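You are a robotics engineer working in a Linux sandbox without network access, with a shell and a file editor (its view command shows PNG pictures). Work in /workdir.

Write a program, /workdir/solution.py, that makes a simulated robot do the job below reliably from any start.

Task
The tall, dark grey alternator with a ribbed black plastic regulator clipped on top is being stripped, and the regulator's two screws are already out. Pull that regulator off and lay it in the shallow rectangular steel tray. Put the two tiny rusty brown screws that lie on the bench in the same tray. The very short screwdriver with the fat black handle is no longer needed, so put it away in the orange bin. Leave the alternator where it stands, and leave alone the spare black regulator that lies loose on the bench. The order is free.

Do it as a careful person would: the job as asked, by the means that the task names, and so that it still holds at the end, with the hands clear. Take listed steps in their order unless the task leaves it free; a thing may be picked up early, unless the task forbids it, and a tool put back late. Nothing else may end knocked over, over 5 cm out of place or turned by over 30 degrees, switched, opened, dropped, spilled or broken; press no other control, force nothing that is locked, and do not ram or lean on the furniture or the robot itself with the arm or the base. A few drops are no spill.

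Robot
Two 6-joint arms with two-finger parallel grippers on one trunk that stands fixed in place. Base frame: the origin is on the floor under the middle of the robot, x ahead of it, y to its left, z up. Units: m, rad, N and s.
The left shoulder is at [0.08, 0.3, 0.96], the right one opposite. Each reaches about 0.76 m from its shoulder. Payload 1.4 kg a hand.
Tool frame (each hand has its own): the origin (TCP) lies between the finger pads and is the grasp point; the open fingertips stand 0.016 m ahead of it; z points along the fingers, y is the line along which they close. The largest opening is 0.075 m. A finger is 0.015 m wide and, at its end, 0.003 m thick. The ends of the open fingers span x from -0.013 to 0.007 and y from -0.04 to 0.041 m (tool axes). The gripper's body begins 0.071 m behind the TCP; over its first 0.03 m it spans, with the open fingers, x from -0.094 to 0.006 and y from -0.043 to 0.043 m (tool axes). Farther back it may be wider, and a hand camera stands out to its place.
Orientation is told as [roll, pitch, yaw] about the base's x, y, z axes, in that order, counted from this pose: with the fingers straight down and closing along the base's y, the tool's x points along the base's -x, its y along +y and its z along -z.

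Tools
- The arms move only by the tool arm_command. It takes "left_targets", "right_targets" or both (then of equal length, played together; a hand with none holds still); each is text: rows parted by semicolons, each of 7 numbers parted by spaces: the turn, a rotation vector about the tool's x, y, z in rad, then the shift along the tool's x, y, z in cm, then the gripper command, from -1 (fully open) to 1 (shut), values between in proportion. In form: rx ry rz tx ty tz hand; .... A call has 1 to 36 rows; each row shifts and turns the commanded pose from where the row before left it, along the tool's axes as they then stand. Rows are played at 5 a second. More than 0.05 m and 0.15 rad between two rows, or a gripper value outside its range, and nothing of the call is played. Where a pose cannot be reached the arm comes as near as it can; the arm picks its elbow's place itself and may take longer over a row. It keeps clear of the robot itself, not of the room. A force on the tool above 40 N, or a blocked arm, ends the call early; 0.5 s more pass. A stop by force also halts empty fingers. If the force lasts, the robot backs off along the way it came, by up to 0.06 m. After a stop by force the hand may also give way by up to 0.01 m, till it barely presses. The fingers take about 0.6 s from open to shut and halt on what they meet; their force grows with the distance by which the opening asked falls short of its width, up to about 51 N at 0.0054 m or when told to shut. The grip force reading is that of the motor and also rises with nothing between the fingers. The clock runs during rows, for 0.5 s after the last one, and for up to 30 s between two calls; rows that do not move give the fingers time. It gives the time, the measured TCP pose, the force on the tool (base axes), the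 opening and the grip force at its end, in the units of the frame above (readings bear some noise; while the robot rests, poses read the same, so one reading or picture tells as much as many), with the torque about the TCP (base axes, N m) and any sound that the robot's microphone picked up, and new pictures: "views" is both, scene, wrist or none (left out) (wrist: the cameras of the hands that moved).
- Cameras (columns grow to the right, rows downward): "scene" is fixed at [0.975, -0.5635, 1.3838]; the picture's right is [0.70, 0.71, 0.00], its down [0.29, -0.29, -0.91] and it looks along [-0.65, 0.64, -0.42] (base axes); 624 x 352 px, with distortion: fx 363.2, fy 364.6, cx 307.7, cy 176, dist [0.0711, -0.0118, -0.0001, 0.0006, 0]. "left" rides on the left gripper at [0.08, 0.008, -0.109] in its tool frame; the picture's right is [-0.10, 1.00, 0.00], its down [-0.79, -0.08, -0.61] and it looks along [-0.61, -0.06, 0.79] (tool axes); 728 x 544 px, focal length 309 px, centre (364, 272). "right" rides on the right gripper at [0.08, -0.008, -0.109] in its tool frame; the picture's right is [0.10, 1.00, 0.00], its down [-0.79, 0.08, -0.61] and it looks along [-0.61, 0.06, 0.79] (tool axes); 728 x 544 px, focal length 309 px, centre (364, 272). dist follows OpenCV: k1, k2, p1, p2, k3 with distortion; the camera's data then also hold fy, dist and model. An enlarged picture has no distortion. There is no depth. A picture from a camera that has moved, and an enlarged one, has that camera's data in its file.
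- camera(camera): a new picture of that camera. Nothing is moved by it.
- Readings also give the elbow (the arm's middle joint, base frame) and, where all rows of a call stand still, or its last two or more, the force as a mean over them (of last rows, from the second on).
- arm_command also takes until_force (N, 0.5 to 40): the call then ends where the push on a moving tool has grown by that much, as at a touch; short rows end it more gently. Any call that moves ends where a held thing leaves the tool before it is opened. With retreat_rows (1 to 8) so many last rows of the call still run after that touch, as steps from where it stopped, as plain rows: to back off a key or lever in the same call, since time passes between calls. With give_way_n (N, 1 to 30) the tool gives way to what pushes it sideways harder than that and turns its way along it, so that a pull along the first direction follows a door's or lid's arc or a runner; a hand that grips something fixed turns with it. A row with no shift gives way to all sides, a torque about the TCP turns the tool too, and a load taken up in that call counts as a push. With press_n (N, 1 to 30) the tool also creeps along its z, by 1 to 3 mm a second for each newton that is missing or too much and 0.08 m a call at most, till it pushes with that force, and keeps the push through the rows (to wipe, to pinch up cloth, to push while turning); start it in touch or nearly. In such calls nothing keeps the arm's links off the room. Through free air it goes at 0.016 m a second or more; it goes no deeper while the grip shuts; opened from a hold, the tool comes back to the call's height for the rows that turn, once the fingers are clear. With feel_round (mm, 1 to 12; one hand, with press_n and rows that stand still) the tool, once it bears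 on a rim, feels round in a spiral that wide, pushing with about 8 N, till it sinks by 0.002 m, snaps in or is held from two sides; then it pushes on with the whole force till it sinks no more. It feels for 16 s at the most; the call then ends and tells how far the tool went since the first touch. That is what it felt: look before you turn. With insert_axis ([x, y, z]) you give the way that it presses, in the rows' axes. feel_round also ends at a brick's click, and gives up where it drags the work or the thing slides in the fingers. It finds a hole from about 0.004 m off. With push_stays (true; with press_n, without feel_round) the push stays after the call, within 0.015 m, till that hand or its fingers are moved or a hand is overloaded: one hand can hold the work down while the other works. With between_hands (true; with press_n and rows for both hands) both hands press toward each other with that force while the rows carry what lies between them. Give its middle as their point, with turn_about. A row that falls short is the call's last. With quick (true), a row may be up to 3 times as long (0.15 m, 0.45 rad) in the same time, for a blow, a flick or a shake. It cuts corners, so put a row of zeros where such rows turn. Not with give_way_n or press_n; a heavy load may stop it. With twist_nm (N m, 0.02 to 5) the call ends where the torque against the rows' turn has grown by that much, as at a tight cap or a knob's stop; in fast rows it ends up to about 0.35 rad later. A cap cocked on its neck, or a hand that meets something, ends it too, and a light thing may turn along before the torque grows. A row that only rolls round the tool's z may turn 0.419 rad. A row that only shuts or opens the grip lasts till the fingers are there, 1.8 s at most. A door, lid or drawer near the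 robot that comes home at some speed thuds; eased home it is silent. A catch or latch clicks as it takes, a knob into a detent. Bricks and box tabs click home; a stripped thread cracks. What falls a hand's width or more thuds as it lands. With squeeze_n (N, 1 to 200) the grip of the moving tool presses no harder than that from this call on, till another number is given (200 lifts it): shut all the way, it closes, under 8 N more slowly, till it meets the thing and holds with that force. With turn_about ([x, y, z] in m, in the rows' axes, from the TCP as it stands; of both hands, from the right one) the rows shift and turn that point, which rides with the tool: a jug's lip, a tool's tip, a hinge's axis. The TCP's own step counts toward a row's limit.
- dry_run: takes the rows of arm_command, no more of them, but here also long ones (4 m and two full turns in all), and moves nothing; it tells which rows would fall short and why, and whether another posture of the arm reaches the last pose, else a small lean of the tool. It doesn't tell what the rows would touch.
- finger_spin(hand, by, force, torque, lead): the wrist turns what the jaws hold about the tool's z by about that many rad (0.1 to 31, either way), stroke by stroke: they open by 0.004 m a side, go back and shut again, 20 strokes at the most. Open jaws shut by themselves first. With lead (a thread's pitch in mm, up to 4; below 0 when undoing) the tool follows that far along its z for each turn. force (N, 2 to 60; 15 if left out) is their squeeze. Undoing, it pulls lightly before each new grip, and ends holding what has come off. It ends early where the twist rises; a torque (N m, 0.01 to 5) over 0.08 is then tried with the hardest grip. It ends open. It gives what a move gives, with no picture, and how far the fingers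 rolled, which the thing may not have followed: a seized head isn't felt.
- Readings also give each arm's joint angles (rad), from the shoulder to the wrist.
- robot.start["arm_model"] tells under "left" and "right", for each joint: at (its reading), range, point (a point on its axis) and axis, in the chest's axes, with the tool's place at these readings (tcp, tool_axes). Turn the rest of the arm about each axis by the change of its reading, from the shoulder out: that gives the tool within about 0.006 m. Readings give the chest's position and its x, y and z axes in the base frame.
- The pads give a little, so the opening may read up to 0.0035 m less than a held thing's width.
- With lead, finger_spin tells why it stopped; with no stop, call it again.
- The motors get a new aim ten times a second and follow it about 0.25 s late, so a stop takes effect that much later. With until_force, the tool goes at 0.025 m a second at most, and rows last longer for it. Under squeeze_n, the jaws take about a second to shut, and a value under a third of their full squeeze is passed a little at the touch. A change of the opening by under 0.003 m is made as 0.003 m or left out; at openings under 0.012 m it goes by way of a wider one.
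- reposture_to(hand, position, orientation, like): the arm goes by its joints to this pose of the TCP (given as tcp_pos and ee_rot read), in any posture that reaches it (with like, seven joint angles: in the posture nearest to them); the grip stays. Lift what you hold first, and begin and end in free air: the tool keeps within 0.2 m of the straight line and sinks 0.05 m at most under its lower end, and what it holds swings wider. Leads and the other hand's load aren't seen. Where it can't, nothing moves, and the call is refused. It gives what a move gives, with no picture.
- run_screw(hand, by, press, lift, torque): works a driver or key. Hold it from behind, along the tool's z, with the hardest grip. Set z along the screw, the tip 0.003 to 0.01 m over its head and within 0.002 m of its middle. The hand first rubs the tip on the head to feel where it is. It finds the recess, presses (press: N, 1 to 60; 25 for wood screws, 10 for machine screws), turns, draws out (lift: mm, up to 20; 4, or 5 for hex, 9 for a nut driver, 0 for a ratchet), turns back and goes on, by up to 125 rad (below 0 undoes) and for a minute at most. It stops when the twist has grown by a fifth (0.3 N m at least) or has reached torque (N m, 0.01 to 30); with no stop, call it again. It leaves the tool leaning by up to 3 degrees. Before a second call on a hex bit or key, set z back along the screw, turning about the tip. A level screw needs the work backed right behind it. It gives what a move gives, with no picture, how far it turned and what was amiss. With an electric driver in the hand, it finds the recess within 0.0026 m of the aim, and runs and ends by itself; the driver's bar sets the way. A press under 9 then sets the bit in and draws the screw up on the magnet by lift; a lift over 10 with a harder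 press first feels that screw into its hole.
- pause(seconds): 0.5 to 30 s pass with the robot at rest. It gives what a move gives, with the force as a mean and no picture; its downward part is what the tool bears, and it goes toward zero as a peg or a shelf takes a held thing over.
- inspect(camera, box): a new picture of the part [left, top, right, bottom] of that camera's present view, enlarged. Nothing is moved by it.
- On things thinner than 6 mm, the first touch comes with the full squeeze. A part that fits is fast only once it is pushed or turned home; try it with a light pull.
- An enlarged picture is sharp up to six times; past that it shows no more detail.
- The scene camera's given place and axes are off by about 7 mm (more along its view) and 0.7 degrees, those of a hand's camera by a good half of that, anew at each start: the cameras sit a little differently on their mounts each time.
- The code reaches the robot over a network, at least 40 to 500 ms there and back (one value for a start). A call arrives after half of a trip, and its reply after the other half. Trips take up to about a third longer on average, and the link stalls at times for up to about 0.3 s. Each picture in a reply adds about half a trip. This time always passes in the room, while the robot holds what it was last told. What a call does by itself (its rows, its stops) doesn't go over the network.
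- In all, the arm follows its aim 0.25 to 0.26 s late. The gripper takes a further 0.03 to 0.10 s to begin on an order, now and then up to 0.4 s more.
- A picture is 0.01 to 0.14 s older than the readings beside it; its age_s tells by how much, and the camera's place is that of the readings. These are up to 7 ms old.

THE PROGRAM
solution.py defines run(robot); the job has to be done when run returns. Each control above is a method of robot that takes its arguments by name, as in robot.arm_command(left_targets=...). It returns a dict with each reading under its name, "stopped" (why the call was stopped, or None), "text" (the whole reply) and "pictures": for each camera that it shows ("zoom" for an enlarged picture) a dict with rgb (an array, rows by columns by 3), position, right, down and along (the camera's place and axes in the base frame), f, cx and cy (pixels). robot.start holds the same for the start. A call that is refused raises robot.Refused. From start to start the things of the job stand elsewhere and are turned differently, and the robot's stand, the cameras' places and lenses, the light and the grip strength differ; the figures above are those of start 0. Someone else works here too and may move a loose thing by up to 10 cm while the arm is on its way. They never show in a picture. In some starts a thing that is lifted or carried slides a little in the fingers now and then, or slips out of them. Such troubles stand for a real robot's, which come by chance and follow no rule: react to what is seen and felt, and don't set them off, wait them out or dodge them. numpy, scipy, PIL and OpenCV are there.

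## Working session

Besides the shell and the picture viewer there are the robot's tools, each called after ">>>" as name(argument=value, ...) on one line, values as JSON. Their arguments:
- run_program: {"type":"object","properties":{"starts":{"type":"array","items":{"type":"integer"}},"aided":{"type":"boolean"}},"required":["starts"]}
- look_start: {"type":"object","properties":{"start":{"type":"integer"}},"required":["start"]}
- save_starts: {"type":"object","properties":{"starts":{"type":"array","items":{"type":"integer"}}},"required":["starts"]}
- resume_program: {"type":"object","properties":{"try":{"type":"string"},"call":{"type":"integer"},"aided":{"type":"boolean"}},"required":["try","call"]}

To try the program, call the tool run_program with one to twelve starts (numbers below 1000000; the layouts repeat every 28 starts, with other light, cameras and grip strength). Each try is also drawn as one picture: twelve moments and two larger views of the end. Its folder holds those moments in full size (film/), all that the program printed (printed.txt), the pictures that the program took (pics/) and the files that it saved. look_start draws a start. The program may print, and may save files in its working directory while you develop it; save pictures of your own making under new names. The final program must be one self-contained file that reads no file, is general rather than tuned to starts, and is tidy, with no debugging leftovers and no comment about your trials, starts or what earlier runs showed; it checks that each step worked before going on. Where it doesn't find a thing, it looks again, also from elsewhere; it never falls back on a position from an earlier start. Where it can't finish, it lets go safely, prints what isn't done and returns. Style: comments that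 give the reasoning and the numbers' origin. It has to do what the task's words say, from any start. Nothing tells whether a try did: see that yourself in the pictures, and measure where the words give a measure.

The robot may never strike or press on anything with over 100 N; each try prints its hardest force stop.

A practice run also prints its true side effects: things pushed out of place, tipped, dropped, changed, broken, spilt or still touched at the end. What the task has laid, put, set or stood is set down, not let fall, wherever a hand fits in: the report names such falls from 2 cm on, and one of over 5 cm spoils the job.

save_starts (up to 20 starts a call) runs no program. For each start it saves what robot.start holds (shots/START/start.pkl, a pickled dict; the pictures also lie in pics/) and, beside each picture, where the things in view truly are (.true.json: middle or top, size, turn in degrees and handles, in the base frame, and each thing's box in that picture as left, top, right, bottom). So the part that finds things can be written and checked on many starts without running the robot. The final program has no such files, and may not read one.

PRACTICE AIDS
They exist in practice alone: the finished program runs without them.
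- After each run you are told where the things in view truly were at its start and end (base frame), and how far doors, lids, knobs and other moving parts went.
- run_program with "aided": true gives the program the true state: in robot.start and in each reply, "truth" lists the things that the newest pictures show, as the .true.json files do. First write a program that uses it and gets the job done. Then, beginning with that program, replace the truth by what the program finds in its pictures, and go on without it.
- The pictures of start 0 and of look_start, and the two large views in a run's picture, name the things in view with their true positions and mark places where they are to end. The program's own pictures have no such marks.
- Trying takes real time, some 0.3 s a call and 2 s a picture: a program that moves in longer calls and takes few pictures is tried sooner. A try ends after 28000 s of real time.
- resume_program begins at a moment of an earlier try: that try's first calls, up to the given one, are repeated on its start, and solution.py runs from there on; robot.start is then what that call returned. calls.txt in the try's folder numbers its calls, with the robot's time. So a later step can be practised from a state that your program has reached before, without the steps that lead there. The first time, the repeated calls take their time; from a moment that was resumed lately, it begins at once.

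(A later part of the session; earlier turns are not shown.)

```bash
cd /workdir && cat src/a_geometry.py src/b_views.py src/c_hand.py src/d_calibration.py
```

```text
import functools
import heapq
import itertools

import cv2
import numpy as np
from scipy.optimize import least_squares
from scipy.sparse import coo_matrix
from scipy.sparse.csgraph import connected_components
from scipy.spatial.transform import Rotation

MM = 0.001
DEG = np.pi / 180
UP = np.array([0.0, 0.0, 1.0])
FINGERS_DOWN = np.diag([-1.0, 1.0, -1.0])  # the tool's axes at roll = pitch = yaw = 0


class Trouble(Exception):
    """A step did not work; the text says what was seen or felt."""


# ---------------------------------------------------------------- geometry

def turn(vector):
    return cv2.Rodrigues(np.asarray(vector, float))[0]


def turn_vector(matrix):
    return Rotation.from_matrix(matrix).as_rotvec()


def nearest_rotation(columns):
    return Rotation.from_matrix(np.array(columns, float).T).as_matrix()


def unit(vectors):
    return vectors / (np.linalg.norm(vectors, axis=-1, keepdims=True) + 1e-12)


def distance(a, b):
    return float(np.linalg.norm(np.subtract(a, b)))


def wrap(angle, period=2 * np.pi):
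    return (angle + period / 2) % period - period / 2


def posed(point, yaw=0.0, pitch=0.0, roll=0.0):
    """A pose: a thing is pitched nose up, rolled about the level line ahead, and then yawed."""
    return np.array([*point[:3], yaw, pitch, roll], float)


def tool_axes(stance):
    """A stance is the pose of the fingertips' middle. Its angles are called heading, lean and
    tilt: the fingers lean from straight down toward the heading, and close across it."""
    return turn([0, 0, stance[3]]) @ turn([stance[5], 0, 0]) @ turn([0, -stance[4], 0]) @ FINGERS_DOWN


def raised(stance, height):
    return stance + posed(height * UP)


def backed_off(stance, way):
    return stance - posed(way * tool_axes(stance)[:, 2])


def placed(points, poses):
    """Points (n, 3) of a thing at each pose of (..., 6): gives (..., n, 3)."""
    poses = np.asarray(poses, float)[..., None, :]
    xyz = list(np.asarray(points, float).reshape(-1, 3).T)
    for angle, i, j in ((poses[..., 4], 0, 2), (poses[..., 5], 1, 2), (poses[..., 3], 0, 1)):
        if angle.any():
            c, s = np.cos(angle), np.sin(angle)
            xyz[i], xyz[j] = c * xyz[i] - s * xyz[j], s * xyz[i] + c * xyz[j]
    return np.stack(np.broadcast_arrays(*xyz), -1) + poses[..., :3]


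def turned(points, poses):
    return placed(points, np.multiply(poses, (0, 0, 0, 1, 1, 1)))


def in_frame(points, pose):
    """The reverse of placed, for one level pose."""
    return (np.asarray(points) - pose[:3]) @ turn([0, 0, pose[3]])


def moved_along(pose, before, now):
    """The pose or stance that is to a thing's new pose what this one was to its old pose."""
    point = now[:3] + turn([0, 0, now[3]]) @ in_frame(pose[:3], before)
    return posed(point, pose[3] + now[3] - before[3], *pose[4:])


def grid(*axes):
    return np.array(list(itertools.product(*axes)), float)


def wedge(first, last):
    """Corners of a block between two level rectangles, each (x from, to, y from, to, z)."""
    return np.array([grid(end[:2], end[2:4], end[4:]) for end in (first, last)]).reshape(8, 3)


def filled(corners, spacing):
    """Points all over a wedge's faces."""
    block = corners.reshape(2, 2, 2, 3)
    lengths = [np.linalg.norm(np.diff(block, axis=i), axis=-1).max() for i in range(3)]
    shares = grid(*[np.linspace(0, 1, 2 + int(length / spacing)) for length in lengths])
    u, v, w = (np.c_[1 - s, s] for s in shares[(shares % 1 == 0).any(1)].T)
    return np.einsum("ni,nj,nk,ijkc->nc", u, v, w, block)


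def climb(score, start, steps, rounds=4):
    """Pattern search for the top of score, which rates many candidates at once."""
    best = np.array(start, float)
    moves = np.unique(grid(*[(-s, 0, s) for s in steps]), axis=0)
    moves = moves[np.count_nonzero(moves, axis=1) <= 2]
    for _ in range(rounds):
        for _ in range(6):
            rating = score(best + moves)
            move = moves[rating.argmax()]
            best = best + move
            if not move.any():
                break
        moves = moves / 2
    return best, float(rating.max())


class Kinematics:
    """An arm's joint chain as robot.start describes it."""

    def __init__(self, model, chest):
        self.joints = [i for i, (low, high) in enumerate(model["range"]) if high > low]
        self.home = np.array(model["at"])[self.joints]
        self.limits = np.array(model["range"])[self.joints]
        self.points = np.array(model["point"])[self.joints] + chest
        self.axes = unit(np.array(model["axis"])[self.joints])
        self.tcp = np.array(model["tcp"]) + chest
        self.tool = nearest_rotation(model["tool_axes"])
        self.shoulder = self.points[0]

    def forward(self, angles):
        """The TCP, the tool's axes, and a point and the axis of each joint."""
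        axes, shift, pivots, spins = np.eye(3), np.zeros(3), [], []
        for point, axis, change in zip(self.points, self.axes, angles - self.home):
            pivots.append(axes @ point + shift)
            spins.append(axes @ axis)
            axes = axes @ turn(axis * change)
            shift = pivots[-1] - axes @ point
        return axes @ self.tcp + shift, axes @ self.tool, np.array(pivots), np.array(spins)

    def inverse(self, position, axes, angles, zeros=0):
        """Joint angles for a pose by damped Newton steps, or None if it is out of reach."""
        lever = 0.2  # about the hand's length: weighs radians against metres
        for _ in range(30):
            tcp, tool, pivots, spins = self.forward(angles)
            miss = np.r_[position - tcp, lever * turn_vector(axes @ tool.T)]
            if np.linalg.norm(miss) < 0.1 * MM:
                return angles
            jacobian = np.c_[np.cross(spins, tcp - pivots), lever * spins].T
            step = jacobian.T @ np.linalg.solve(jacobian @ jacobian.T + 2e-5 * np.eye(6), miss)
            step *= min(1, 0.4 / np.abs(step).max())
            angles = np.clip(angles + step - zeros, *(self.limits + [0.03, -0.03]).T) + zeros
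        return None


# ---------------------------------------------------------------- pictures

def edge_field(grey, blur):
    """Edge direction as a doubled-angle vector of length 0..1, so light-to-dark and dark-to-light
    count alike and clutter averages to zero. On the logarithm, black parts show their edges too."""
    smooth = cv2.GaussianBlur(np.log(grey + 25), (0, 0), blur)
    gx, gy = (cv2.Sobel(smooth, cv2.CV_32F, *d) * blur / 8 for d in ((1, 0), (0, 1)))
    size = np.hypot(gx, gy) + 1e-6
    weight = 1 / (size * (size + 0.06))  # half weight at a step of about 15 %
    return np.dstack([(gx * gx - gy * gy) * weight, 2 * gx * gy * weight])


def lightness(colours):
    """On the logarithm. The bin's shaded inside is not pale, but it is orange, which counts too."""
    red, green, blue = np.moveaxis(colours, -1, 0)
    return np.log(colours.mean(-1) + 1.5 * np.clip(red - blue, 0, 3 * np.abs(green - blue)) + 25)


def sample(image, pixels):
    flat = pixels.reshape(-1, 1, 2).astype(np.float32)
    parts = [cv2.remap(image, flat[i:i + 30000], None, cv2.INTER_LINEAR)  # remap's size limit
             for i in range(0, len(flat), 30000)]
    return np.concatenate(parts).reshape(pixels.shape[:-1] + image.shape[2:])


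class View:
    """A hand camera's picture and where it was taken from."""

    def __init__(self, picture, axes, place, balance=1.0):
        self.rgb = np.clip(picture["rgb"][..., :3] * balance + 0.5, 0, 255).astype(np.uint8)
        self.grey = self.rgb.mean(2, dtype=np.float32)
        self.axes, self.place, self.focal = axes, place, picture["f"]
        self.centre = np.array([picture["cx"], picture["cy"]]) - 0.5  # pixel i spans i..i+1
        self.clear = np.ones(self.grey.shape, np.float32)
        self.fields = {}

    def covered(self, points, margin):
        """1 where a convex block in front of the camera shows; margin: 1 widens, 0 narrows it."""
        outline = cv2.convexHull(np.clip(self.pixels(points), -9999, 9999).astype(np.int32))
        mask = cv2.fillConvexPoly(np.zeros_like(self.clear), outline, 1)
        return cv2.polylines(mask, [outline], True, margin, 9)

    def light(self):
        return lightness(self.rgb.astype(np.float32))

    def pixels(self, points):
        local = np.tensordot(points - self.place, self.axes, 1)
        return local[..., :2] / np.maximum(local[..., 2:], 0.01) * self.focal + self.centre

    def rays(self, pixels):
        flat = (np.asarray(pixels, float) - self.centre) / self.focal
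        return unit(np.concatenate([flat, np.ones_like(flat[..., :1])], -1) @ self.axes.T)

    def sees(self, points):
        return sample(self.clear, self.pixels(points))

    def field(self, blur):
        if blur not in self.fields:
            self.fields[blur] = edge_field(self.grey, blur) * self.clear[..., None]
        return self.fields[blur]

    def edge_match(self, points, tangents, blur):
        """For each model point: 1 on a strong edge that runs its way, -1 on one across it."""
        pixels = self.pixels(points)
        du, dv = np.moveaxis(unit(self.pixels(points + 0.1 * MM * tangents) - pixels), -1, 0)
        field = sample(self.field(blur), pixels)
        return field[..., 0] * (dv * dv - du * du) - field[..., 1] * 2 * du * dv


class Outline:
    """Edges of a model as evenly spaced points with their directions."""

    def __init__(self, lines, spacing):
        points, tangents = [], []
        for line in map(np.array, lines):
            for a, b in zip(line[:-1], line[1:]):
                count = max(1, round(distance(a, b) / spacing))
                points += [a + (b - a) * (i + 0.5) / count for i in range(count)]
                tangents += [unit(b - a)] * count
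        self.points, self.tangents = np.array(points), np.array(tangents)

    def match(self, views, poses, blur):
        """Mean edge match of the model at each pose, over the points that the views see."""
        points, tangents = placed(self.points, poses), turned(self.tangents, poses)
        total = sum(v.edge_match(points, tangents, blur).sum(-1) for v in views)
        seen = sum(v.sees(points).sum(-1) for v in views)
        return total / np.maximum(seen, 0.7 * len(self.points))


# ---------------------------------------------------------------- hands

# What the motors cannot read, as hand pictures showed it: the links sag by so many rad per metre
# of the hand's lever, and trail the motors by a little play.
SAG = np.array([0, 0.029, 0.004, 0.047, 0.013, 0.021])
PLAY = np.array([0.14, 0.04, 0.02, 0, 0.09, 0.04]) * DEG
WIDEST = 0.075
# The fingertips' middle, and the edges of an open finger that its camera sees (tool axes).
TIP = np.array([0.002, 0, 0.016])
CAMERA = np.array([0.08, 0, -0.109]) - TIP
FINGER_EDGES = [
    [(7, 38.2, 14.7), (7, 39.3, 14.7), (7, 41.4, 5), (7, 43.4, -8), (7, 47.5, -20),
     (7, 54.1, -35), (7, 60.2, -50)],
    [(-3, 37.5, 16), (-8, 36.9, 8), (-12.9, 36.5, 0), (-20.4, 36.3, -12), (-28.4, 36.4, -25)]]


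def gripper_blocks(opening):
    """In tool axes: the fingers, which thicken ever faster, and the body behind them, as the task
    and the pictures give them."""
    half = opening / 2 / MM
    sections = [(back, 7, half, half + thick, z)
                for back, thick, z in ((-3, 3, 16), (-33, 11, -20), (-63, 27, -56))]
    fingers = [wedge(*pair) * [1, side, 1] for pair in zip(sections, sections[1:]) for side in (1, -1)]
    wide = max(43, half + 29)
    body = wedge((-80, 7, -wide, wide, -56), (-94, 7, -wide, wide, -71))
    case = wedge((-94, 7, -wide, wide, -71), (-94, 7, -wide, wide, -105))
    return [part * MM for part in (*fingers, body, case)]


def gripper_points(opening):
    """The whole hand from its fingertips, with the wrist and the camera on its stalk."""
    blocks = gripper_blocks(opening) + [
        wedge((-80, 15, -45, 45, -105), (-60, 30, -45, 45, -200)) * MM,
        wedge((7, 92, -22, 22, -98), (7, 102, -22, 22, -135)) * MM]
    return np.concatenate([filled(part, 0.007 if part[:, 2].max() > -0.05 else 0.015)
                           for part in blocks]) - TIP


class Reading:
    """One arm's readings at one moment."""

    def __init__(self, reply, side, chain, before=None):
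        self.position = np.array(reply[side + "_tcp_pos"], float)
        self.axes = Rotation.from_euler("xyz", reply[side + "_ee_rot"]).as_matrix() @ FINGERS_DOWN
        self.opening = reply[side + "_opening"]
        self.force = np.array(reply[side + "_ft_force"], float)
        # The pose reads steadier than the joints do, so the angles are refined from it.
        told = np.array(reply[side + "_joint angles"], float)[chain.joints]
        refined = chain.inverse(self.position, self.axes, told)
        self.angles = told if refined is None else refined
        self.slack = np.zeros(6) if before is None else np.clip(
            before.slack - (self.angles - before.angles), -PLAY, PLAY)


class Hand:
    """An arm with its gripper and camera. Poses are true ones, as far as it is calibrated."""

    def __init__(self, robot, side):
        self.robot, self.side = robot, side
        self.chain = Kinematics(robot.start["arm_model"][side], robot.start["chest position"])
        self.errors = np.zeros(12)  # joint zeros, the arm's foot, the camera's turn on its mount
        self.mount_shift = np.zeros(3)
        self.balance = np.ones(3)  # takes the camera's colour cast out
        self.reading = Reading(robot.start, side, self.chain)
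        self.aim = self.reading.position, self.reading.axes
        self.grip = 1 - 2 * min(self.reading.opening / WIDEST, 1)
        self.home = self.load = None

    def bend(self, angles):
        tcp, _, pivots, spins = self.chain.forward(angles)
        weight_at = (tcp + 2 * pivots[4]) / 3
        return self.errors[:6] + SAG * (np.cross(weight_at - pivots, -UP) * spins).sum(1)

    def true_pose(self, reading):
        read = self.chain.forward(reading.angles)
        true = self.chain.forward(reading.angles + self.bend(reading.angles) + reading.slack)
        return (reading.position + true[0] - read[0] + self.errors[6:9],
                true[1] @ read[1].T @ reading.axes)

    @property
    def stance(self):
        position, axes = self.true_pose(self.reading)
        heading, tilt, nod = Rotation.from_matrix(axes @ FINGERS_DOWN).as_euler("ZXY")
        return posed(position + axes @ TIP, heading, -nod, tilt)

    def camera_pose(self, picture, reading):
        """The mount's turn is taken about the fingertips, since the camera sees where they are."""
        position, axes = self.true_pose(reading)
        given_axes, given_place = self.given_mount(picture, reading)
        twist = turn(self.errors[9:])
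        place = TIP + twist @ (given_place + self.mount_shift - TIP)
        return axes @ twist @ given_axes, position + axes @ place

    @staticmethod
    def given_mount(picture, reading):
        axes = nearest_rotation([picture["right"], picture["down"], picture["along"]])
        return reading.axes.T @ axes, reading.axes.T @ (picture["position"] - reading.position)

    def view(self, picture, reading):
        view = View(picture, *self.camera_pose(picture, reading), self.balance)
        position, axes = self.true_pose(reading)
        for corners in gripper_blocks(reading.opening):
            view.clear *= 1 - view.covered(position + corners @ axes.T, 1)
        return view

    def find_fingers(self, shots):
        """Shift the camera on its mount till the open fingers' model lies on their edges, which
        are the only ones to stay put from picture to picture."""
        lines = [np.array(line) * MM * [1, side, 1] for line in FINGER_EDGES for side in (1, -1)]
        fingers = Outline(lines, 1.5 * MM)
        views = [View(picture, *self.given_mount(picture, reading)) for picture, reading in shots]
        span = np.arange(-12, 12.1, 1.5) * MM  # three times the stated error of the mount
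        trials = grid(span, span, span, [0], [0], [0])
        best = trials[fingers.match(views[:3], trials, 2).argmax()]
        best, rating = climb(lambda p: fingers.match(views, p, 1), best, posed([0.8 * MM] * 3))
        self.mount_shift = -best[:3]
        return rating

    def motor_pose(self, stance):
        """The pose as the motors would read it with the hand truly in this stance, if in reach."""
        axes = tool_axes(stance)
        angles = self.chain.inverse(stance[:3] - axes @ TIP - self.errors[6:9], axes,
                                    self.reading.angles, self.errors[:6])
        return None if angles is None else self.chain.forward(angles - self.bend(angles))[:2]

    def reaches(self, stance):
        """With room to spare, as the arm gives up a little before it is fully stretched."""
        outward = unit(backed_off(stance, 0.2)[:3] - self.chain.shoulder)
        return self.motor_pose(stance + posed(0.015 * outward)) is not None

    def send(self, position, axes, speed, rest=0, **options):
        """Play straight rows from the commanded pose to this one; returns the reply."""
        (start, now), rows = self.aim, []
        spin = turn_vector(now.T @ axes)
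        count = int(np.ceil(max(distance(position, start) / (0.2 * speed),
                                np.linalg.norm(spin) / 0.1, 1)))
        count = min(count, 36 - rest)
        for _ in range(count):
            rows.append([*spin / count, *100 * now.T @ (position - start) / count, self.grip])
            now = now @ turn(spin / count)
        rows += [[0] * 6 + [self.grip]] * rest
        text = "; ".join(" ".join(f"{value:.5f}" for value in row) for row in rows)
        reply = self.robot.arm_command(**{self.side + "_targets": text, "views": "none", **options})
        self.reading = Reading(reply, self.side, self.chain, self.reading)
        log("STOPPED", reply["stopped"], reply["clock"]) if reply["stopped"] else None
        log("TEXT", [l for l in reply["text"].split("\n") if "reach" in l or "commanded" in l]) if "reach" in reply["text"] or "commanded" in reply["text"] else None
        # Rows go on from the commanded pose, so it is tracked as the reply tells it.
        if "on the row's line" in reply["text"]:
            along = unit(position - start)
            position = start + (self.reading.position - start) @ along * along
        elif reply["stopped"] or "out of reach" in reply["text"]:
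            position, axes = self.reading.position, self.reading.axes
        self.aim = position, axes
        return reply

    def move(self, stance, speed=0.12, **options):
        target = self.motor_pose(stance)
        if target is None:
            raise Trouble(f"the {self.side} arm does not reach {np.round(stance[:3], 3)}")
        return self.send(*target, speed, **options)

    def creep(self, stance, tolerance=MM):
        """Friction leaves the arm up to 5 mm off: command it further by what is missing. The arm
        is as stiff as 1 N a mm, so with the command 9 mm ahead at most, it meets things gently."""
        still = 0
        for _ in range(7 + int(distance(stance[:3], self.stance[:3]) / 0.005)):
            before = self.stance[:3]
            miss = stance[:3] - before
            log('   creep', miss * 1e3, (self.aim[0] - self.reading.position) * 1e3, self.reading.force)
            if np.abs(miss).max() < tolerance or still == 2:
                break
            lead = np.clip(self.aim[0] + 0.9 * miss - self.reading.position, -0.009, 0.009)
            self.send(self.reading.position + lead, self.aim[1], 0.025)
            still = still + 1 if distance(before, self.stance[:3]) < 0.3 * MM else 0
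        return stance[:3] - self.stance[:3]

    def set_opening(self, opening, **options):
        self.grip = 1 - 2 * opening / WIDEST
        self.send(*self.aim, 0.02, rest=3, **options)

    def look(self):
        picture = self.robot.camera(camera=self.side)["pictures"][self.side]
        return self.view(picture, self.reading)

    def zoom(self, view, point, radius):
        """An enlarged picture of what lies round a point that the last view shows."""
        middle = view.pixels(np.asarray(point, float))
        size = np.array(view.grey.shape[::-1])
        half = np.clip(view.focal * radius / distance(point, view.place), 50, 250) * size / size[1]
        middle = np.clip(middle, half, size - half)
        box = [int(edge) for edge in np.r_[middle - half, middle + half]]
        picture = self.robot.inspect(camera=self.side, box=box)["pictures"]["zoom"]
        return self.view(picture, self.reading)


# ---------------------------------------------------------------- calibration

def features(view):
    """Camera rays to a picture's distinctive spots, and how each spot looks."""
    mask = cv2.erode(view.clear.astype(np.uint8), np.ones((15, 15), np.uint8))
    sift = cv2.SIFT_create(2500, contrastThreshold=0.02)
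    keys, looks = sift.detectAndCompute(view.grey.astype(np.uint8), mask)
    pixels = np.array([key.pt for key in keys]) - 0.25  # SIFT's doubled picture shifts them
    return view.rays(pixels) @ view.axes, np.sqrt(looks / looks.sum(1, keepdims=True))


def shared_spots(first, second, focal):
    """Index pairs of the spots that look alike in two pictures and fit one camera motion."""
    likeness = first[1] @ second[1].T
    rows = np.arange(len(likeness))
    two = np.argpartition(-likeness, 1, axis=1)[:, :2]
    gaps = np.sqrt(np.maximum(2 - 2 * likeness[rows[:, None], two], 0))
    sure = (gaps[:, 0] < 0.75 * gaps[:, 1]) & (likeness.argmax(0)[two[:, 0]] == rows)
    pairs = np.c_[rows, two[:, 0]][sure]
    if len(pairs) >= 20:
        a, b = first[0][pairs[:, 0]], second[0][pairs[:, 1]]
        _, fits = cv2.findEssentialMat(a[:, :2] / a[:, 2:], b[:, :2] / b[:, 2:], np.eye(3),
                                       cv2.RANSAC, 0.999, 1 / focal)
        if fits is not None and fits.sum() >= 16:
            return pairs[fits.ravel() > 0]
    return pairs[:0]


def sightings(views):
    """Every sighting of a spot that several pictures show: picture, camera ray, spot's number."""
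    spots = [features(view) for view in views]
    counts = [len(rays) for rays, _ in spots]
    first = np.r_[0, np.cumsum(counts)]
    links = np.concatenate([shared_spots(spots[i], spots[j], views[i].focal) + first[[i, j]]
                            for i, j in itertools.combinations(range(len(views)), 2)
                            if distance(views[i].place, views[j].place) < 0.35])
    graph = coo_matrix((np.ones(len(links)), links.T), shape=(first[-1],) * 2)
    spot = connected_components(graph, directed=False)[1]
    return np.repeat(np.arange(len(views)), counts), np.concatenate([s[0] for s in spots]), spot


def meeting_points(places, rays, spot):
    """For each spot, the point nearest to all its rays."""
    across = np.eye(3) - rays[:, :, None] * rays[:, None, :]
    terms = np.concatenate([across, across @ places[:, :, None]], 2).reshape(-1, 12)
    sums = np.stack([np.bincount(spot, term) for term in terms.T], 1).reshape(-1, 3, 4)
    return np.linalg.solve(sums[..., :3] + 1e-9 * np.eye(3), sums[..., 3:])[..., 0]


def on_bench(points, band):
    """The bench is the height at which most stains and other spots within reach lie."""
    near = (np.linalg.norm(points[:, :2], axis=1) < 0.85) & (np.abs(points[:, 2] - 0.8) < 0.25)
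    heights = points[near, 2]
    crowd = (np.abs(heights[:, None] - heights) < band).sum(1)
    return near & (np.abs(points[:, 2] - heights[crowd.argmax()]) < 1.5 * band)


def calibrate(hands, shots):
    """Find both arms' errors from pictures of the bench, and return the spots that lie on it.

    The readings are degrees off, but in a way that a few constants explain. These are chosen so
    that all rays to a spot meet. shots: (hand, picture, reading)."""
    views = [hand.view(picture, reading) for hand, picture, reading in shots]
    all_shot, all_rays, all_spot = sightings(views)
    # The errors' usual sizes; the wrist's pitch carries most of the stated 2 to 6 degrees.
    usual = np.tile(np.r_[np.array([1, 1, 1, 4, 1, 1]) * DEG, [0.015] * 3, [0.3 * DEG] * 3], 2)

    def reconstruct(errors, chosen):
        for hand, part in zip(hands, np.split(errors * usual, 2)):
            hand.errors = part
        axes, places = map(np.array, zip(*[h.camera_pose(p, r) for h, p, r in shots]))
        shot, spot = all_shot[chosen], np.unique(all_spot[chosen], return_inverse=True)[1]
        rays = (axes[shot] @ all_rays[chosen][:, :, None])[..., 0]
        points = meeting_points(places[shot], rays, spot)
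        return points, (unit(points[spot] - places[shot]) - rays) * views[0].focal, rays, spot

    def residuals(errors, chosen, tolerance):
        misfit = reconstruct(errors, chosen)[1].ravel() / tolerance
        # Pictures cannot tell where both arms stand as a whole; on the whole the TCPs read true.
        drift = np.mean([hand.true_pose(r)[0] - r.position for hand, _, r in shots], 0)
        return np.r_[np.sign(misfit) * np.sqrt(np.log1p(misfit ** 2)), 5 * errors, drift / MM]

    errors, several = np.zeros(24), np.flatnonzero(np.bincount(all_spot)[all_spot] > 1)
    for tolerance in (8, 2, 0.7, 0.7):  # pixels; wrong matches count ever less
        points, misses, rays, spot = reconstruct(errors, several)
        mean_ray = np.stack([np.bincount(spot, r) / np.bincount(spot) for r in rays.T], 1)
        wide = np.linalg.norm(mean_ray, axis=1) < np.cos(3.5 * DEG)  # else its depth is vague
        wrong = np.bincount(spot, np.linalg.norm(misses, axis=1) > 4 * tolerance) > 0
        good = wide & ~wrong
        if good.sum() < 150:
            raise Trouble("the hand cameras' pictures have too little in common to calibrate on")
        chosen = several[good[spot]]
        errors = least_squares(residuals, errors, args=(chosen, tolerance), max_nfev=6).x
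    points, misses, _, _ = reconstruct(errors, chosen)
    log('calibrated', len(points), '%.2f' % np.median(np.linalg.norm(misses, axis=1)))
    return points[on_bench(points, MM)]
```

```bash
cd /workdir && cat src/e_survey.py src/f_charts.py src/g_things.py
```

```text
# ---------------------------------------------------------------- survey

# Poses of the right hand as its motors read them (x, y, height over the shoulder, heading, lean)
# from which its camera covers the bench within reach; the left one's are mirrored. They differ in
# every joint, which the calibration needs, and stay above the alternator's top.
SURVEY = [(0.35, -0.30, 0.11, 0, 22), (0.44, -0.22, 0.11, -10, 32), (0.35, -0.17, 0.10, 15, 18),
          (0.46, -0.10, 0.11, 20, 36), (0.35, -0.08, 0.10, 50, 22), (0.41, -0.02, 0.11, 20, 36),
          (0.30, 0.00, 0.10, 30, 24)]


def survey(hand):
    """Pictures from all survey poses; the hand ends where it began them."""
    mirror = 1 if hand.side == "right" else -1
    shots = []
    for x, y, rise, heading, lean in SURVEY + SURVEY[:1]:
        tips = np.array([x, y * mirror, hand.chain.points[1, 2] + rise])
        axes = tool_axes(posed(tips, heading * mirror * DEG, lean * DEG))
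        last = len(shots) == len(SURVEY)
        reply = hand.send(tips - axes @ TIP, axes, 0.12, rest=1, views="none" if last else "wrist")
        if not last:
            shots.append((reply["pictures"][hand.side], hand.reading))
    return shots



# ---------------------------------------------------------------- charts

class Chart:
    """A level rectangle of the room as a picture: rows go along x, columns along y."""

    def __init__(self, low, high, step):
        self.step = step
        self.xy = np.stack(np.meshgrid(np.arange(low[0], high[0], step),
                                       np.arange(low[1], high[1], step), indexing="ij"), -1)

    def level(self, z):
        return np.dstack([self.xy, np.full(self.xy.shape[:2], z)])

    def colours(self, views, z):
        """What each view shows of this level, and where it shows it: what lies at this very height
        comes out at the same place in all of them."""
        points, colours, seen = self.level(z), [], []
        for view in views:
            offsets = points - view.place
            near = (offsets @ view.axes[:, 2] > 0.03) & (np.linalg.norm(offsets, axis=-1) < 0.46)
            blur = max(0.3, 0.4 * self.step * view.focal / 0.25)  # against aliasing
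            colours.append(sample(cv2.GaussianBlur(view.rgb, (0, 0), blur), view.pixels(points)))
            seen.append((view.sees(points) > 0.5) & near)
        return np.array(colours, np.float32), np.array(seen)

    def lightest(self, views, room, height):
        """A place is empty if some view sees through it to something light. Of many views the
        second lightest is taken, as one may have something light in its way."""
        colours, seen = self.colours(views, room.bench + height)
        seen &= [~room.walled_off(view.place, self.level(room.bench + height)) for view in views]
        light = np.sort(lightness(colours) * seen, axis=0)[::-1]
        light = np.where(seen.sum(0) > 3, light[1 % len(views)], light[0])
        return np.where(seen.any(0), light, lightness(np.full(3, 100)))  # unseen: neither

    def edges(self, views, z):
        """The views' mean edge field at this level; edges at other heights wash out."""
        colours, seen = self.colours(views, z)
        seen = np.array([cv2.erode(s.astype(np.float32), np.ones((5, 5))) for s in seen])[..., None]
        fields = np.array([edge_field(colour.mean(2), 0.7) for colour in colours])
        return cv2.GaussianBlur((fields * seen).sum(0) / (seen.sum(0) + 0.5), (0, 0), 0.7)

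    def correlate(self, image, points, weights):
        """The weighted sum of the image over a pattern of points, laid at every place."""
        cells = np.round(points[:, :2] / self.step).astype(int)
        reach = np.abs(cells).max()
        kernel = np.zeros((2 * reach + 1,) * 2, np.float32)
        np.add.at(kernel, tuple(cells.T + reach), weights)
        return cv2.filter2D(np.ascontiguousarray(image, np.float32), -1, kernel,
                            borderType=cv2.BORDER_CONSTANT)

    def peaks(self, rating, count, apart):
        """Row and column of the highest places that are the best within this distance."""
        window = np.ones((2 * round(apart / self.step) + 1,) * 2)
        cells = np.argwhere((rating == cv2.dilate(rating, window)) & (rating > 0))
        return cells[np.argsort(-rating[tuple(cells.T)])[:count]]

    def best_poses(self, rate, poses, count):
        """The best few of these poses, shifted to any place; rate(pose) rates all its shifts."""
        rating, best = np.zeros(self.xy.shape[:2]), np.zeros(self.xy.shape[:2], int)
        for index, pose in enumerate(poses):
            new = rate(pose)
            best[new > rating] = index
            rating = np.maximum(rating, new)
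        return [np.r_[self.xy[i, j], poses[best[i, j]][2:]] for i, j in self.peaks(rating, count, 0.01)]


# ---------------------------------------------------------------- finding things
# Shapes are in mm, as measured in calibrated hand pictures.

def mirrored(half):
    return list(half) + [(x, -y, z) for x, y, z in half[::-1]]


def arc(x, y, z, radius, first, last):
    return [(x + radius * np.cos(a), y + radius * np.sin(a), z)
            for a in np.linspace(first, last, 1 + int((last - first) / 15)) * DEG]


def rim(length, width, corner):
    x, y = length / 2 - corner, width / 2 - corner
    loop = mirrored(arc(x, y, 0, corner, 0, 90) + arc(-x, y, 0, corner, 90, 180))
    return loop + loop[:1]


def block(length, width, bottom, top):
    """Points all over a block about the origin."""
    ends = [(-length / 2, length / 2, -width / 2, width / 2, z) for z in (bottom, top)]
    return filled(wedge(*ends), 8) * MM


def alike(pose, other, tolerance):
    """A turn counts by how far it moves a point 50 mm from the origin."""
    swing = distance(*turned([(0.05, 0, 0)], [pose, other]))
    return max(distance(pose[:3], other[:3]), swing) < tolerance


def around(point, radius=0.16):
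    """An area that still holds a thing after someone has moved it by 10 cm."""
    return point[:2] - radius, point[:2] + radius


def showing(views, pose):
    """The nearest few views that have this place in sight."""
    spots = pose[:3] + grid((-0.03, 0, 0.03), (-0.03, 0, 0.03), (0,))
    views = [view for view in views if view.sees(spots).mean() > 0.3]
    return sorted(views, key=lambda v: distance(v.place, pose[:3]) - v.sees(spots).mean())[:5]


def colour_at(views, points):
    """The usual colour that the views show at these points."""
    seen = [sample(v.rgb, v.pixels(points))[v.sees(points) > 0.5] for v in views]
    return np.median(np.concatenate(seen + [[(128, 128, 128)]]), 0)


class Thing:
    """Something to be found. Its least rating lies between what it gets and what clutter gets."""
    posts = ()  # upright cylinders that it takes up: x, y, radius, bottom and top over the bench
    period = np.pi  # it looks the same after this turn
    chart_step, least_views = 2 * MM, 1

    def candidates(self, views, chart, room, last):
        """Poses with their ratings: a sweep over all places and yaws, then a fit of the best."""
        guesses = self.sweep(views, chart, room) + ([] if last is None else [last])
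        found = []
        for pose in guesses:
            best = showing([view for view in views if not room.hidden(view.place, pose, 0.012)], pose)
            if len(best) >= min(len(views), self.least_views):
                pose, rating = self.fit(best, pose, room)
                found.append((pose, rating - self.doubt(pose, room)))
        return found

    def doubt(self, pose, room):
        """What speaks against this pose, as so much less rating."""
        return 0

    def rated(self, views, area, room):
        """The poses in this area at which the thing may be with their ratings, the best first."""
        last, found = room.poses.get(self), []
        for pose, rating in self.candidates(views, Chart(*area, self.chart_step), room, last):
            ahead = 0 if last is None else last[3]
            pose = posed(pose, ahead + wrap(pose[3] - ahead, self.period), *pose[4:])
            # Where it was before, less proof will do.
            unmoved = last is not None and alike(pose, last, 0.012)
            if room.inland(pose) > -0.015:
                found.append((rating * (1.5 if unmoved else 1), pose))
        found.sort(key=lambda entry: -entry[0])
        log('  find', self.name, len(views), ' | '.join('%.2f %s %s' % (r, np.round(p[:3] * 1e3).astype(int), np.round(p[3:] / DEG).astype(int)) for r, p in found[:3]))
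        return found

    def find(self, views, area, room, proof=1.0):
        return [pose for rating, pose in self.rated(views, area, room)
                if rating > proof * self.least_rating]


class EdgedThing(Thing):
    """A thing that is known by its edges and by a colour."""
    least_rating = 0.15
    attitudes, yaw_step = [(0, 0, 0)], 4 * DEG  # the sweep's rise in mm, pitch and roll in degrees
    steps = posed((2 * MM, 2 * MM, 0), 2 * DEG)  # how the fit moves it

    def sweep(self, views, chart, room):
        z = room.bench + self.height
        field = functools.cache(lambda level: chart.edges(views, z + level))

        def rate(pose):
            points = placed(self.outline.points, pose)
            tx, ty, tz = turned(self.outline.tangents, pose).T
            levels = np.round((points[:, 2] - z) / 0.006) * 0.006
            weights = np.array([tx * tx - ty * ty, -2 * tx * ty])  # 0 for upright edges
            return sum(chart.correlate(field(level)[..., i], points[levels == level],
                                       weights[i, levels == level])
                       for level in set(levels[np.abs(tz) < 0.9]) for i in (0, 1))

        guesses = []
        for rise, pitch, roll in self.attitudes:
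            poses = [posed((0, 0, z + rise * MM), yaw, pitch * DEG, roll * DEG)
                     for yaw in np.arange(0, self.period, self.yaw_step)]
            guesses += [pose for pose in chart.best_poses(rate, poses, 30) if self.has_colour(
                showing(views, pose), pose)][:2 + 3 // len(self.attitudes)]
        return guesses

    def fit(self, views, pose, room):
        """The nearest pose whose edges lie on those in the pictures, and how well they do."""
        for blur in (2, 1):
            pose, rating = climb(lambda p: self.outline.match(views, p, blur), pose,
                                 self.steps * blur / 2, 3)
        # Stripes and clutter match just as well a little to the side; the thing itself does not.
        aside = [posed(point, *pose[3:]) for point in placed(grid((-7, 7), (-7, 7), (0,)) * MM, pose)]
        return pose, rating - max(0, self.outline.match(views, aside, 1).mean())


class Container(EdgedThing):
    """Known by the outer and the inner edge of its rim."""
    floor = 0.003  # over the bench

    def __init__(self, name, length, width, height, wall, corner, has_colour):
        rims = [rim(length - 2 * d, width - 2 * d, max(0, corner - d)) for d in (0, wall)]
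        self.outline = Outline([np.array(line) * MM for line in rims], 4 * MM)
        self.name, self.has_colour = name, has_colour
        self.size, self.height = np.array([length, width]) * MM, height * MM

    def way_in(self, stance):
        return raised(stance, self.height + CLEAR + DROOP)


def is_black(views, points):
    colour = colour_at(views, points)
    return colour.max() < 130 and np.ptp(colour) < 30


def is_grey(views, pose):
    colour = colour_at(views, placed(grid((-50, 0, 50), (-30, 0, 30), (0,)) * MM, pose))
    return colour.min() > 0.65 * colour.max()


def is_orange(views, pose):
    red, green, blue = colour_at(views, placed(grid((-60, 0, 60), (-30, 0, 30), (0,)) * MM, pose))
    return red > 2 * blue and green > 1.3 * blue and green > 0.3 * red


TRAY = Container("steel tray", 149, 100, 21, 2, 10, is_grey)
BIN = Container("orange bin", 166, 99, 68, 2.5, 0, is_orange)


# ---------------------------------------------------------------- the parts to be put away

class Part(Thing):
    """A thing to be picked up. It has: body, points all over it; grips, each an opening of the
    fingers and points on it that they may go round, the best grip first; widths, what a good grip
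    may read; box, where it belongs; and places, the options (cost, x, y, heading) for its middle
    in that box."""
    squeeze = 200  # N: no limit
    depths = (0.007, 0.003)  # the fingertips go so far past the point of the grip
    most_tip, tip_cost = 30 * DEG, 0.011  # how far from level it may be laid down; cost per rad
    blade = np.zeros((0, 3))  # points where it may or may not stick out further
    lift_speed, run_up = 0.05, 0.04

    def grasps(self, pose, opening, points, bearing):
        """Options (cost, stance) across the long axis; a loose thing lines up as the jaws shut.
        Tilted, or with their very tips, the fingers get at a thing that lies by a wall."""
        options, body, axis = [], placed(self.body, pose), turned([(1, 0, 0)], pose)[0]
        for swing, tilt in grid(np.arange(0, 360, 10), np.arange(-30, 31, 15)) * DEG:
            heading, roll = wrap(pose[3] + swing), np.sign(np.cos(swing)) * pose[5] + tilt
            askew = abs(np.arcsin(axis @ tool_axes(posed(pose, heading, 0, roll))[:, 1]))
            if abs(wrap(heading - bearing)) > 110 * DEG or askew > 41 * DEG:
                continue
            for (point, at), lean, depth in itertools.product(
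                    zip(points, placed(points, pose)), np.arange(6, 63, 6) * DEG, self.depths):
                stance = backed_off(posed(at, heading, lean, roll), -depth)
                x, y, z = ((body - stance[:3]) @ tool_axes(stance)).T
                between = (z < 0) & (0.83 * z - 0.007 < x) & (x < 0.007)  # the fingers' outline
                spare = opening / 2 - np.abs(y[between]).max(initial=0)
                if spare > 1.5 * MM:
                    options.append((0.03 * askew + 0.01 * abs(tilt) + 0.004 * abs(roll)
                                    + 0.01 * abs(lean - 30 * DEG) + 0.5 * (self.depths[0] - depth)
                                    + 0.2 * distance(point, points.mean(0)) + max(0, 0.005 - spare),
                                    stance))
        return options

    def way_in(self, stance):
        """Along the fingers, but flat ones too come from a little above."""
        along = tool_axes(posed(stance, stance[3], min(stance[4], 72 * DEG), stance[5]))[:, 2]
        return stance - posed(self.run_up * along)


class Screw(Part):
    """A 10 mm head on a short shank, known by its colour; it mostly stands on the shank."""
    name, height, least_rating, chart_step = "screw", 0.008, 0.6, MM
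    body, posts = block(10, 10, -8, 4), np.array([(0, 0, 6, 0, 16)]) * MM
    grips, widths, squeeze, box = [(0.024, None)], (0.002, 0.014), 30, TRAY
    most_tip, tip_cost = 70 * DEG, 0.005
    # At the tray's near end, which leaves the rest of it to the regulator.
    places = [(0.1 * abs(x + 0.047) + 0.1 * abs(abs(y) - 0.02) + 0.004 * abs(heading), x, y, heading)
              for x, y, heading in grid(np.arange(-55, -34, 4) * MM, np.arange(-28, 29, 4) * MM,
                                        np.arange(-30, 41, 10) * DEG)]

    @staticmethod
    def rustiness(colours, step):
        """1 where a chart shows a screw's colour: darker and yellower than what is round it, with
        red over green over blue by some 10 % each. Leads, bin and copper are far more vivid."""
        own = np.log(cv2.GaussianBlur(colours, (0, 0), 1.2 * MM / step) + 8)
        around = np.log(cv2.medianBlur(colours.astype(np.uint8), 2 * round(0.016 / step) + 1) + 8.0)
        red, yellow = own[..., 0] - own[..., 1], own[..., 1] - own[..., 2]
        cues = [(around - own).mean(2) / 0.25, (yellow - around[..., 1] + around[..., 2]) / 0.035,
                (red + 0.01) / 0.03, (0.24 - red) / 0.06, (0.22 - yellow) / 0.06,
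                (0.45 - np.ptp(around, axis=2)) / 0.1]
        return np.clip(cues, 0, 1).prod(0)

    def candidates(self, views, chart, room, last):
        """Screw-sized rusty spots, but for those on the other things; lying, it is half as high."""
        return [(pose, rating) for height in (self.height, self.height / 2)
                for pose, rating in self.spots(views, chart, room.bench + height)
                if not room.taken(pose[:2], but=[self])]

    def spots(self, views, chart, z):
        colours, seen = chart.colours(views, z)
        for colour, shown in zip(colours, seen):  # the black fingers are no background
            colour[~shown] = np.median(colour[shown], 0) if shown.any() else 0
        ranges = [np.linalg.norm(chart.xy - view.place[:2], axis=2) for view in views]
        seen &= np.where(seen, ranges, np.inf).argsort(0).argsort(0) < 4  # the four nearest views
        rust = sum(self.rustiness(colour, chart.step) * shown for colour, shown in zip(colours, seen))
        rust = (rust / min(len(views), 4)).astype(np.float32)
        ring = np.array(arc(0, 0, 0, 13, 0, 345)) * MM
        rating = cv2.GaussianBlur(rust, (0, 0), 2.5 * MM / chart.step)
        rating -= 2 * chart.correlate(rust, ring, 1 / len(ring))
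        return [(posed((*chart.xy[i, j], z)), rating[i, j]) for i, j in chart.peaks(rating, 10, 0.006)]

    def grasps(self, pose, opening, points, bearing):
        """From any side; under the alternator's overhang with flat fingers and their very tips."""
        angles = grid(np.arange(-90, 91, 10), np.arange(15, 90, 6), (-25, 0, 25)) * DEG
        return [(0.004 * abs(askew) + 0.006 * lean + 0.01 * abs(tilt),
                 backed_off(posed(pose, bearing + askew, lean, tilt), -0.003 - 0.004 * np.cos(lean)))
                for askew, lean, tilt in angles]


class Screwdriver(Part):
    """Known by its handle: a black rod with round ends on a paler ground. The origin is the
    handle's middle, and x points to the blade. That is hard to see, so both ends get room for it."""
    name, height, period, least_rating = "screwdriver", 0.016, 2 * np.pi, 0.35
    body = np.array([(x, y, z) for x in np.linspace(-30, 32, 11) for y, z, _ in
                     arc(0, 0, 0, np.interp(x, (20, 32), (15.5, 7)), 0, 345)[::2]]) * MM
    blade = block(118, 4, -2, 2)
    posts = np.array([(x, 0, 14 if abs(x) < 30 else 9, 0, 34) for x in range(-54, 55, 12)]) * MM
    grips = [(0.042, grid((-10, 0, 10), (-3, 0, 3), (0,)) * MM),
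             (0.020, grid((42, 45, 48), (-3, 0, 3), (0,)) * MM)]  # the blade stands off any wall
    widths, depths, most_tip, box = (0.004, 0.036), (0.011, 0.005), 90 * DEG, BIN
    places = [(0.02 * abs(x + 0.015), x, 0, 0) for x in np.arange(-20, 21, 4) * MM]
    steps = posed((3 * MM, 3 * MM, 0), 4 * DEG)
    # Points all round its silhouette: the share of the way to an end, and the outward direction.
    loop = np.array([(end, end * np.cos(a), np.sin(a)) for end in (-1, 1)
                     for a in np.linspace(-90, 90, 15) * DEG]
                    + [(share, 0, side) for side in (-1, 1) for share in np.linspace(-0.9, 0.9, 15)])

    def sweep(self, views, chart, room):
        # Inside the handle all views see black; on each side of it some view sees the ground.
        light = chart.lightest(views, room, self.height)
        inside = grid(np.arange(-26, 27, 4), (-10, -5, 0, 5, 10), (0,)) * MM
        sides = np.array_split(Outline([np.array(rim(92, 50, 24)) * MM], 3 * MM).points, 4)

        def rate(pose):
            within, *beside = (chart.correlate(light, turned(points, pose), 1 / len(points))
                               for points in (inside, *sides))
            return np.min(beside, 0) - within

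        yaws = np.arange(0, np.pi, 8 * DEG)
        return chart.best_poses(rate, grid([0], [0], [room.bench + self.height], yaws, [0], [0]), 10)

    def contrast(self, view, poses, width, room, dbg=False):
        """For each pose and point of the loop: 1 where it is far darker inside than outside, and
        whether the view shows that point."""
        axis, ray = turned([(1, 0, 0)], poses), unit(poses[:, None, :3] - view.place)
        side = unit(np.cross(axis, ray))
        share, along, across = self.loop.T[..., None]
        outward = along * np.cross(ray, side) + across * side
        # The handle is 64 mm long, with edges rounded by 8 mm, and 30 mm thick give or take 3.
        radial = outward - (outward * axis).sum(-1, keepdims=True) * axis
        radial /= np.linalg.norm(radial, axis=-1, keepdims=True) + 0.1
        points = poses[:, None, :3] + (24 * share * axis + 7.7 * radial + 8 * outward) * MM
        offsets = (1.5 * MM + width * np.array([0, 0.5, 1]).reshape(3, 1, 1, 1)) * outward
        out, inner = (sample(view.light, view.pixels(points + s * offsets)) for s in (1, -1))
        shown = view.sees(points + offsets[2]) * view.sees(points - offsets[2]) > 0.9
        shown &= ~room.walled_off(view.place, points + offsets[1])
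        if dbg: return np.tanh(2 * (out - inner)).mean(0), shown, points
        return np.tanh(2 * (out - inner)).mean(0), shown

    def match(self, views, poses, width, room):
        ratings = []
        for view in views:
            steps, shown = self.contrast(view, poses, width, room)
            # Other black things fill a part of the outline; only the handle has no weak stretch.
            weakest = np.sort(np.where(shown, steps, 1))[:, :15].mean(1)
            # A glimpse does not count in full.
            usual = (steps * shown).sum(1) / np.maximum(shown.sum(1), 40)
            ratings.append(np.minimum(usual, (usual + weakest) / 2))
        # From some sides it is hidden, or stands against other black things.
        return np.average(np.sort(ratings, 0)[::-1][:3], 0, (2, 2, 1)[:len(views)])

    def fit(self, views, pose, room):
        for width in (6 * MM, 3 * MM):
            pose, rating = climb(lambda poses: self.match(views, poses, width, room), pose,
                                 self.steps * width / (6 * MM), 2)
        both = [pose, posed(pose, pose[3] + np.pi, -pose[4])]
        return max(both, key=lambda p: sum(self.blade_match(view, p, room) for view in views)), rating

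    @staticmethod
    def blade_match(view, pose, room):
        """How plain the blade's two edges are, 6 mm apart and up to 4 mm off the handle's axis."""
        axis = turned([(1, 0, 0)], pose)[0]
        points = pose[:3] + grid(np.arange(-7, 8), np.arange(38, 51)).reshape(15, -1, 2) @ [
            unit(np.cross(axis, pose[:3] - view.place)), axis] * MM
        lines = (view.edge_match(points, axis, 1) * ~room.walled_off(view.place, points)).mean(1)
        return np.minimum(lines[:-6], lines[6:]).max()

    def doubt(self, pose, room):
        """What looked like it in the first pictures, beside itself, is a shadow or another thing."""
        first, views = room.first_poses.get(SCREWDRIVER, pose), showing(room.first_views, pose)
        if distance(first[:3], pose[:3]) < 0.03 or not views:
            return 0
        return max(0, self.match(views, pose[None], 4 * MM, room)[0])


class FallenScrewdriver(Screwdriver):
    """After a fall it may lean on a rim or stand in a gap. It is then told from the clutter by
    being black where nothing was."""
    name, least_rating, least_views, chart_step = "fallen screwdriver", 0.4, 2, 3 * MM
    steps, run_up = posed((3 * MM, 3 * MM, 3 * MM), 8 * DEG, 8 * DEG), 0.09  # past its upper end

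    def sweep(self, views, chart, room):
        guesses = super().sweep(views, chart, room)[:4]
        for point in room.newly_black(views, chart)[:4]:
            ray = unit(point - min((view.place for view in views), key=lambda eye: distance(eye, point)))
            poses = np.array([posed(point + way * ray, yaw, pitch) for way, yaw, pitch in grid(
                np.arange(-24, 25, 8) * MM, np.arange(0, 180, 18) * DEG, np.arange(-72, 91, 18) * DEG)])
            ratings = self.match(showing(views, point) or views, poses, 8 * MM, room)
            guesses += list(poses[np.argsort(-ratings)[:2]])
        return guesses

    def doubt(self, pose, room):
        """It neither floats nor sinks into the bench by more than the fit's error."""
        body = placed(self.body, pose)
        gap = min(body[:, 2].min() - room.bench, room.gap(body, but=DRIVER_FORMS))
        return super().doubt(pose, room) + max(0, abs(gap) - 0.008) / 0.03


class Regulator(EdgedThing, Part):
    """The regulator, right way up on the bench or in the tray. The origin is on its body's top,
    where that is widest; x points to its round cap, which goes over the alternator's shaft."""
    name, height, period, least_rating = "regulator", 0.018, 2 * np.pi, 0.27
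    steps = posed((2 * MM, 2 * MM, 1.5 * MM), 2 * DEG)
    posts = np.array([(x, 0, 20, 0, 30) for x in (-8, 15, 40)]) * MM
    grips = [(opening * MM, np.array([point]) * MM)  # by its body, its socket or its cap
             for opening, point in ((58, (2, 0, -5)), (34, (-22, 0, -7)), (48, (47, 0, -8)))]
    widths, box = (0.009, 0.046), TRAY
    places = [(0.1 * abs(x - 0.018) + 0.1 * abs(y) + 0.01 * abs(heading), x, y, heading)
              for x, y, heading in grid(np.arange(-22, 27, 4) * MM, np.arange(-12, 13, 6) * MM,
                                        np.arange(-10, 21, 10) * DEG)]
    edges = [mirrored([(14, 12, 0), (14, 19.3, 0), (0, 21, 0), (-15.3, 11.8, 0), (-15.3, 9.3, 0),
                       (-28, 9.3, 0)]),  # body and socket
             mirrored([(-28, 9.3, 0), (-28, 9.3, -10.5)]),  # the socket's mouth
             mirrored([(11.5, 12, 0.9), (-6.5, 12, 0.9)]),  # the ribbed plate
             arc(44.5, 0, 11.8, 14, 0, 360),  # the cap, and then two metal strips
             *[[(18, y, 6.8), (30, y, 6.8)] for y in (-6.6, -3.8, 3.8, 6.6)]]
    body = np.r_[block(86, 19, -16, 0) + (0.015, 0, 0), block(20, 38, -16, 0) + (0.004, 0, 0),
                 block(24, 26, -16, 12) + (0.044, 0, 0),  # with its cap and its two ears
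                 block(12, 60, -16, -12) + (0.024, 0, 0)]

    def __init__(self):
        self.outline = Outline([np.array(line) * MM for line in self.edges], 1.5 * MM)

    def has_colour(self, views, pose):
        return is_black(views, placed(grid((-20, -10, 44), (-5, 5), (0,)) * MM, pose))

    def doubt(self, pose, room):
        """What lay here in the first pictures already is the spare one."""
        views = showing(room.first_views, pose)
        return 1 if views and self.fit(views, pose, room)[1] > 0.6 * self.least_rating else 0


class MountedRegulator(Regulator):
    """The regulator on the alternator. It is sought at that height, where the spare cannot match."""
    name, height, least_rating, lift_speed = "regulator on the alternator", 0.141, 0.2, 0.025
    posts, doubt, grips, widths = (), Thing.doubt, Regulator.grips[:1], (0.036, 0.046)

    def has_colour(self, views, pose):
        """The alternator's body, under the cap, is about as dark."""
        under = placed(grid((14, 44, 74), (-30, 0, 30), (-100, -70, -40)) * MM, pose)
        return super().has_colour(views, pose) and is_black(views, under)

    def grasps(self, pose, opening, points, bearing):
        """By the body's two sides, as upright as the arm's reach allows."""
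        point = placed([(0.008, 0, -0.010)], pose)[0]
        return [(0.01 * lean, posed(point, wrap(pose[3] + flip), lean, np.cos(flip) * pose[5]))
                for flip, lean in grid((0, 180), np.arange(36, 72, 2)) * DEG]

    def way_in(self, stance):
        """Straight up: the shaft stands 20 mm deep in the cap, and the arm may sag by as much."""
        return raised(stance, 0.048)


class CrookedRegulator(MountedRegulator):
    """If it slips during the pull, its cap comes to lie on top of the shaft."""
    attitudes = [(5, 12, 0)]
    steps = posed((2 * MM, 2 * MM, 1.5 * MM), 2 * DEG, 3 * DEG, 3 * DEG)


class FallenRegulator(Regulator):
    """After a fall it may lean on the tray's rim or on the alternator."""
    name, height, least_rating, steps = "fallen regulator", 0.021, 0.3, CrookedRegulator.steps * 2
    attitudes = [(0, 0, 0), (0, 12, 0), (10, -8, 0), (8, 28, 0)] + [
        (rise, pitch, side * roll) for rise, roll in ((5, 22), (9, 45), (18, 45))
        for pitch in (0, 16) for side in (1, -1)]
    yaw_step, chart_step = 8 * DEG, 3 * MM


class UpturnedRegulator(FallenRegulator):
    """Mostly it lands on its back; the origin is then on its underside."""
    edges = [mirrored([(30, 8, 0), (14, 8, 0), (14, 19, 0), (0, 21, 0), (-17, 11.8, 0)]),  # body
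             mirrored([(-17, 8, -5.5), (-28, 8, -5.5)]),  # socket
             *[arc(43, 0, 2, radius, 0, 360) for radius in (10.5, 14)],  # the hollow cap
             *[arc(24, y, 1.2, radius, 0, 360) for y in (-23, 23) for radius in (3, 6.5)]]  # bushes
    body = (0, 0, -0.016) - Regulator.body * (-1, 1, 1)


class Alternator(Thing):
    """Its pose is that of the regulator on it."""
    height = MountedRegulator.height
    # Its drum, which rounds off to the pulley that it stands on; the shaft or cap; the regulator's
    # socket; a lug with its web; and four bolts' bosses.
    posts = np.array([(44.5, 0, radius, bottom, top) for radius, bottom, top in
                      ((67, 34, 148), (61, 28, 34), (54, 23, 28), (32, 0, 23), (30, 148, 156))]
                     + [(-19, 0, 13, 120, 144), (-39, -39.5, 12, 35, 59), (-22, -31, 15, 35, 59)]
                     + [(44.5 + 70 * np.cos(a), 70 * np.sin(a), 8, 44, 100)
                        for a in np.arange(29, 360, 90) * DEG]) * MM


ALTERNATOR, SCREWS = Alternator(), (Screw(), Screw())
SCREWDRIVER, TUMBLED = DRIVER_FORMS = Screwdriver(), FallenScrewdriver()
SEATED, CROOKED = MountedRegulator(), CrookedRegulator()
REGULATOR, UPTURNED, FALLEN = LOOSE = Regulator(), UpturnedRegulator(), FallenRegulator()


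def forms_of(thing):
    return next((forms for forms in (DRIVER_FORMS, LOOSE) if thing in forms), (thing,))
```

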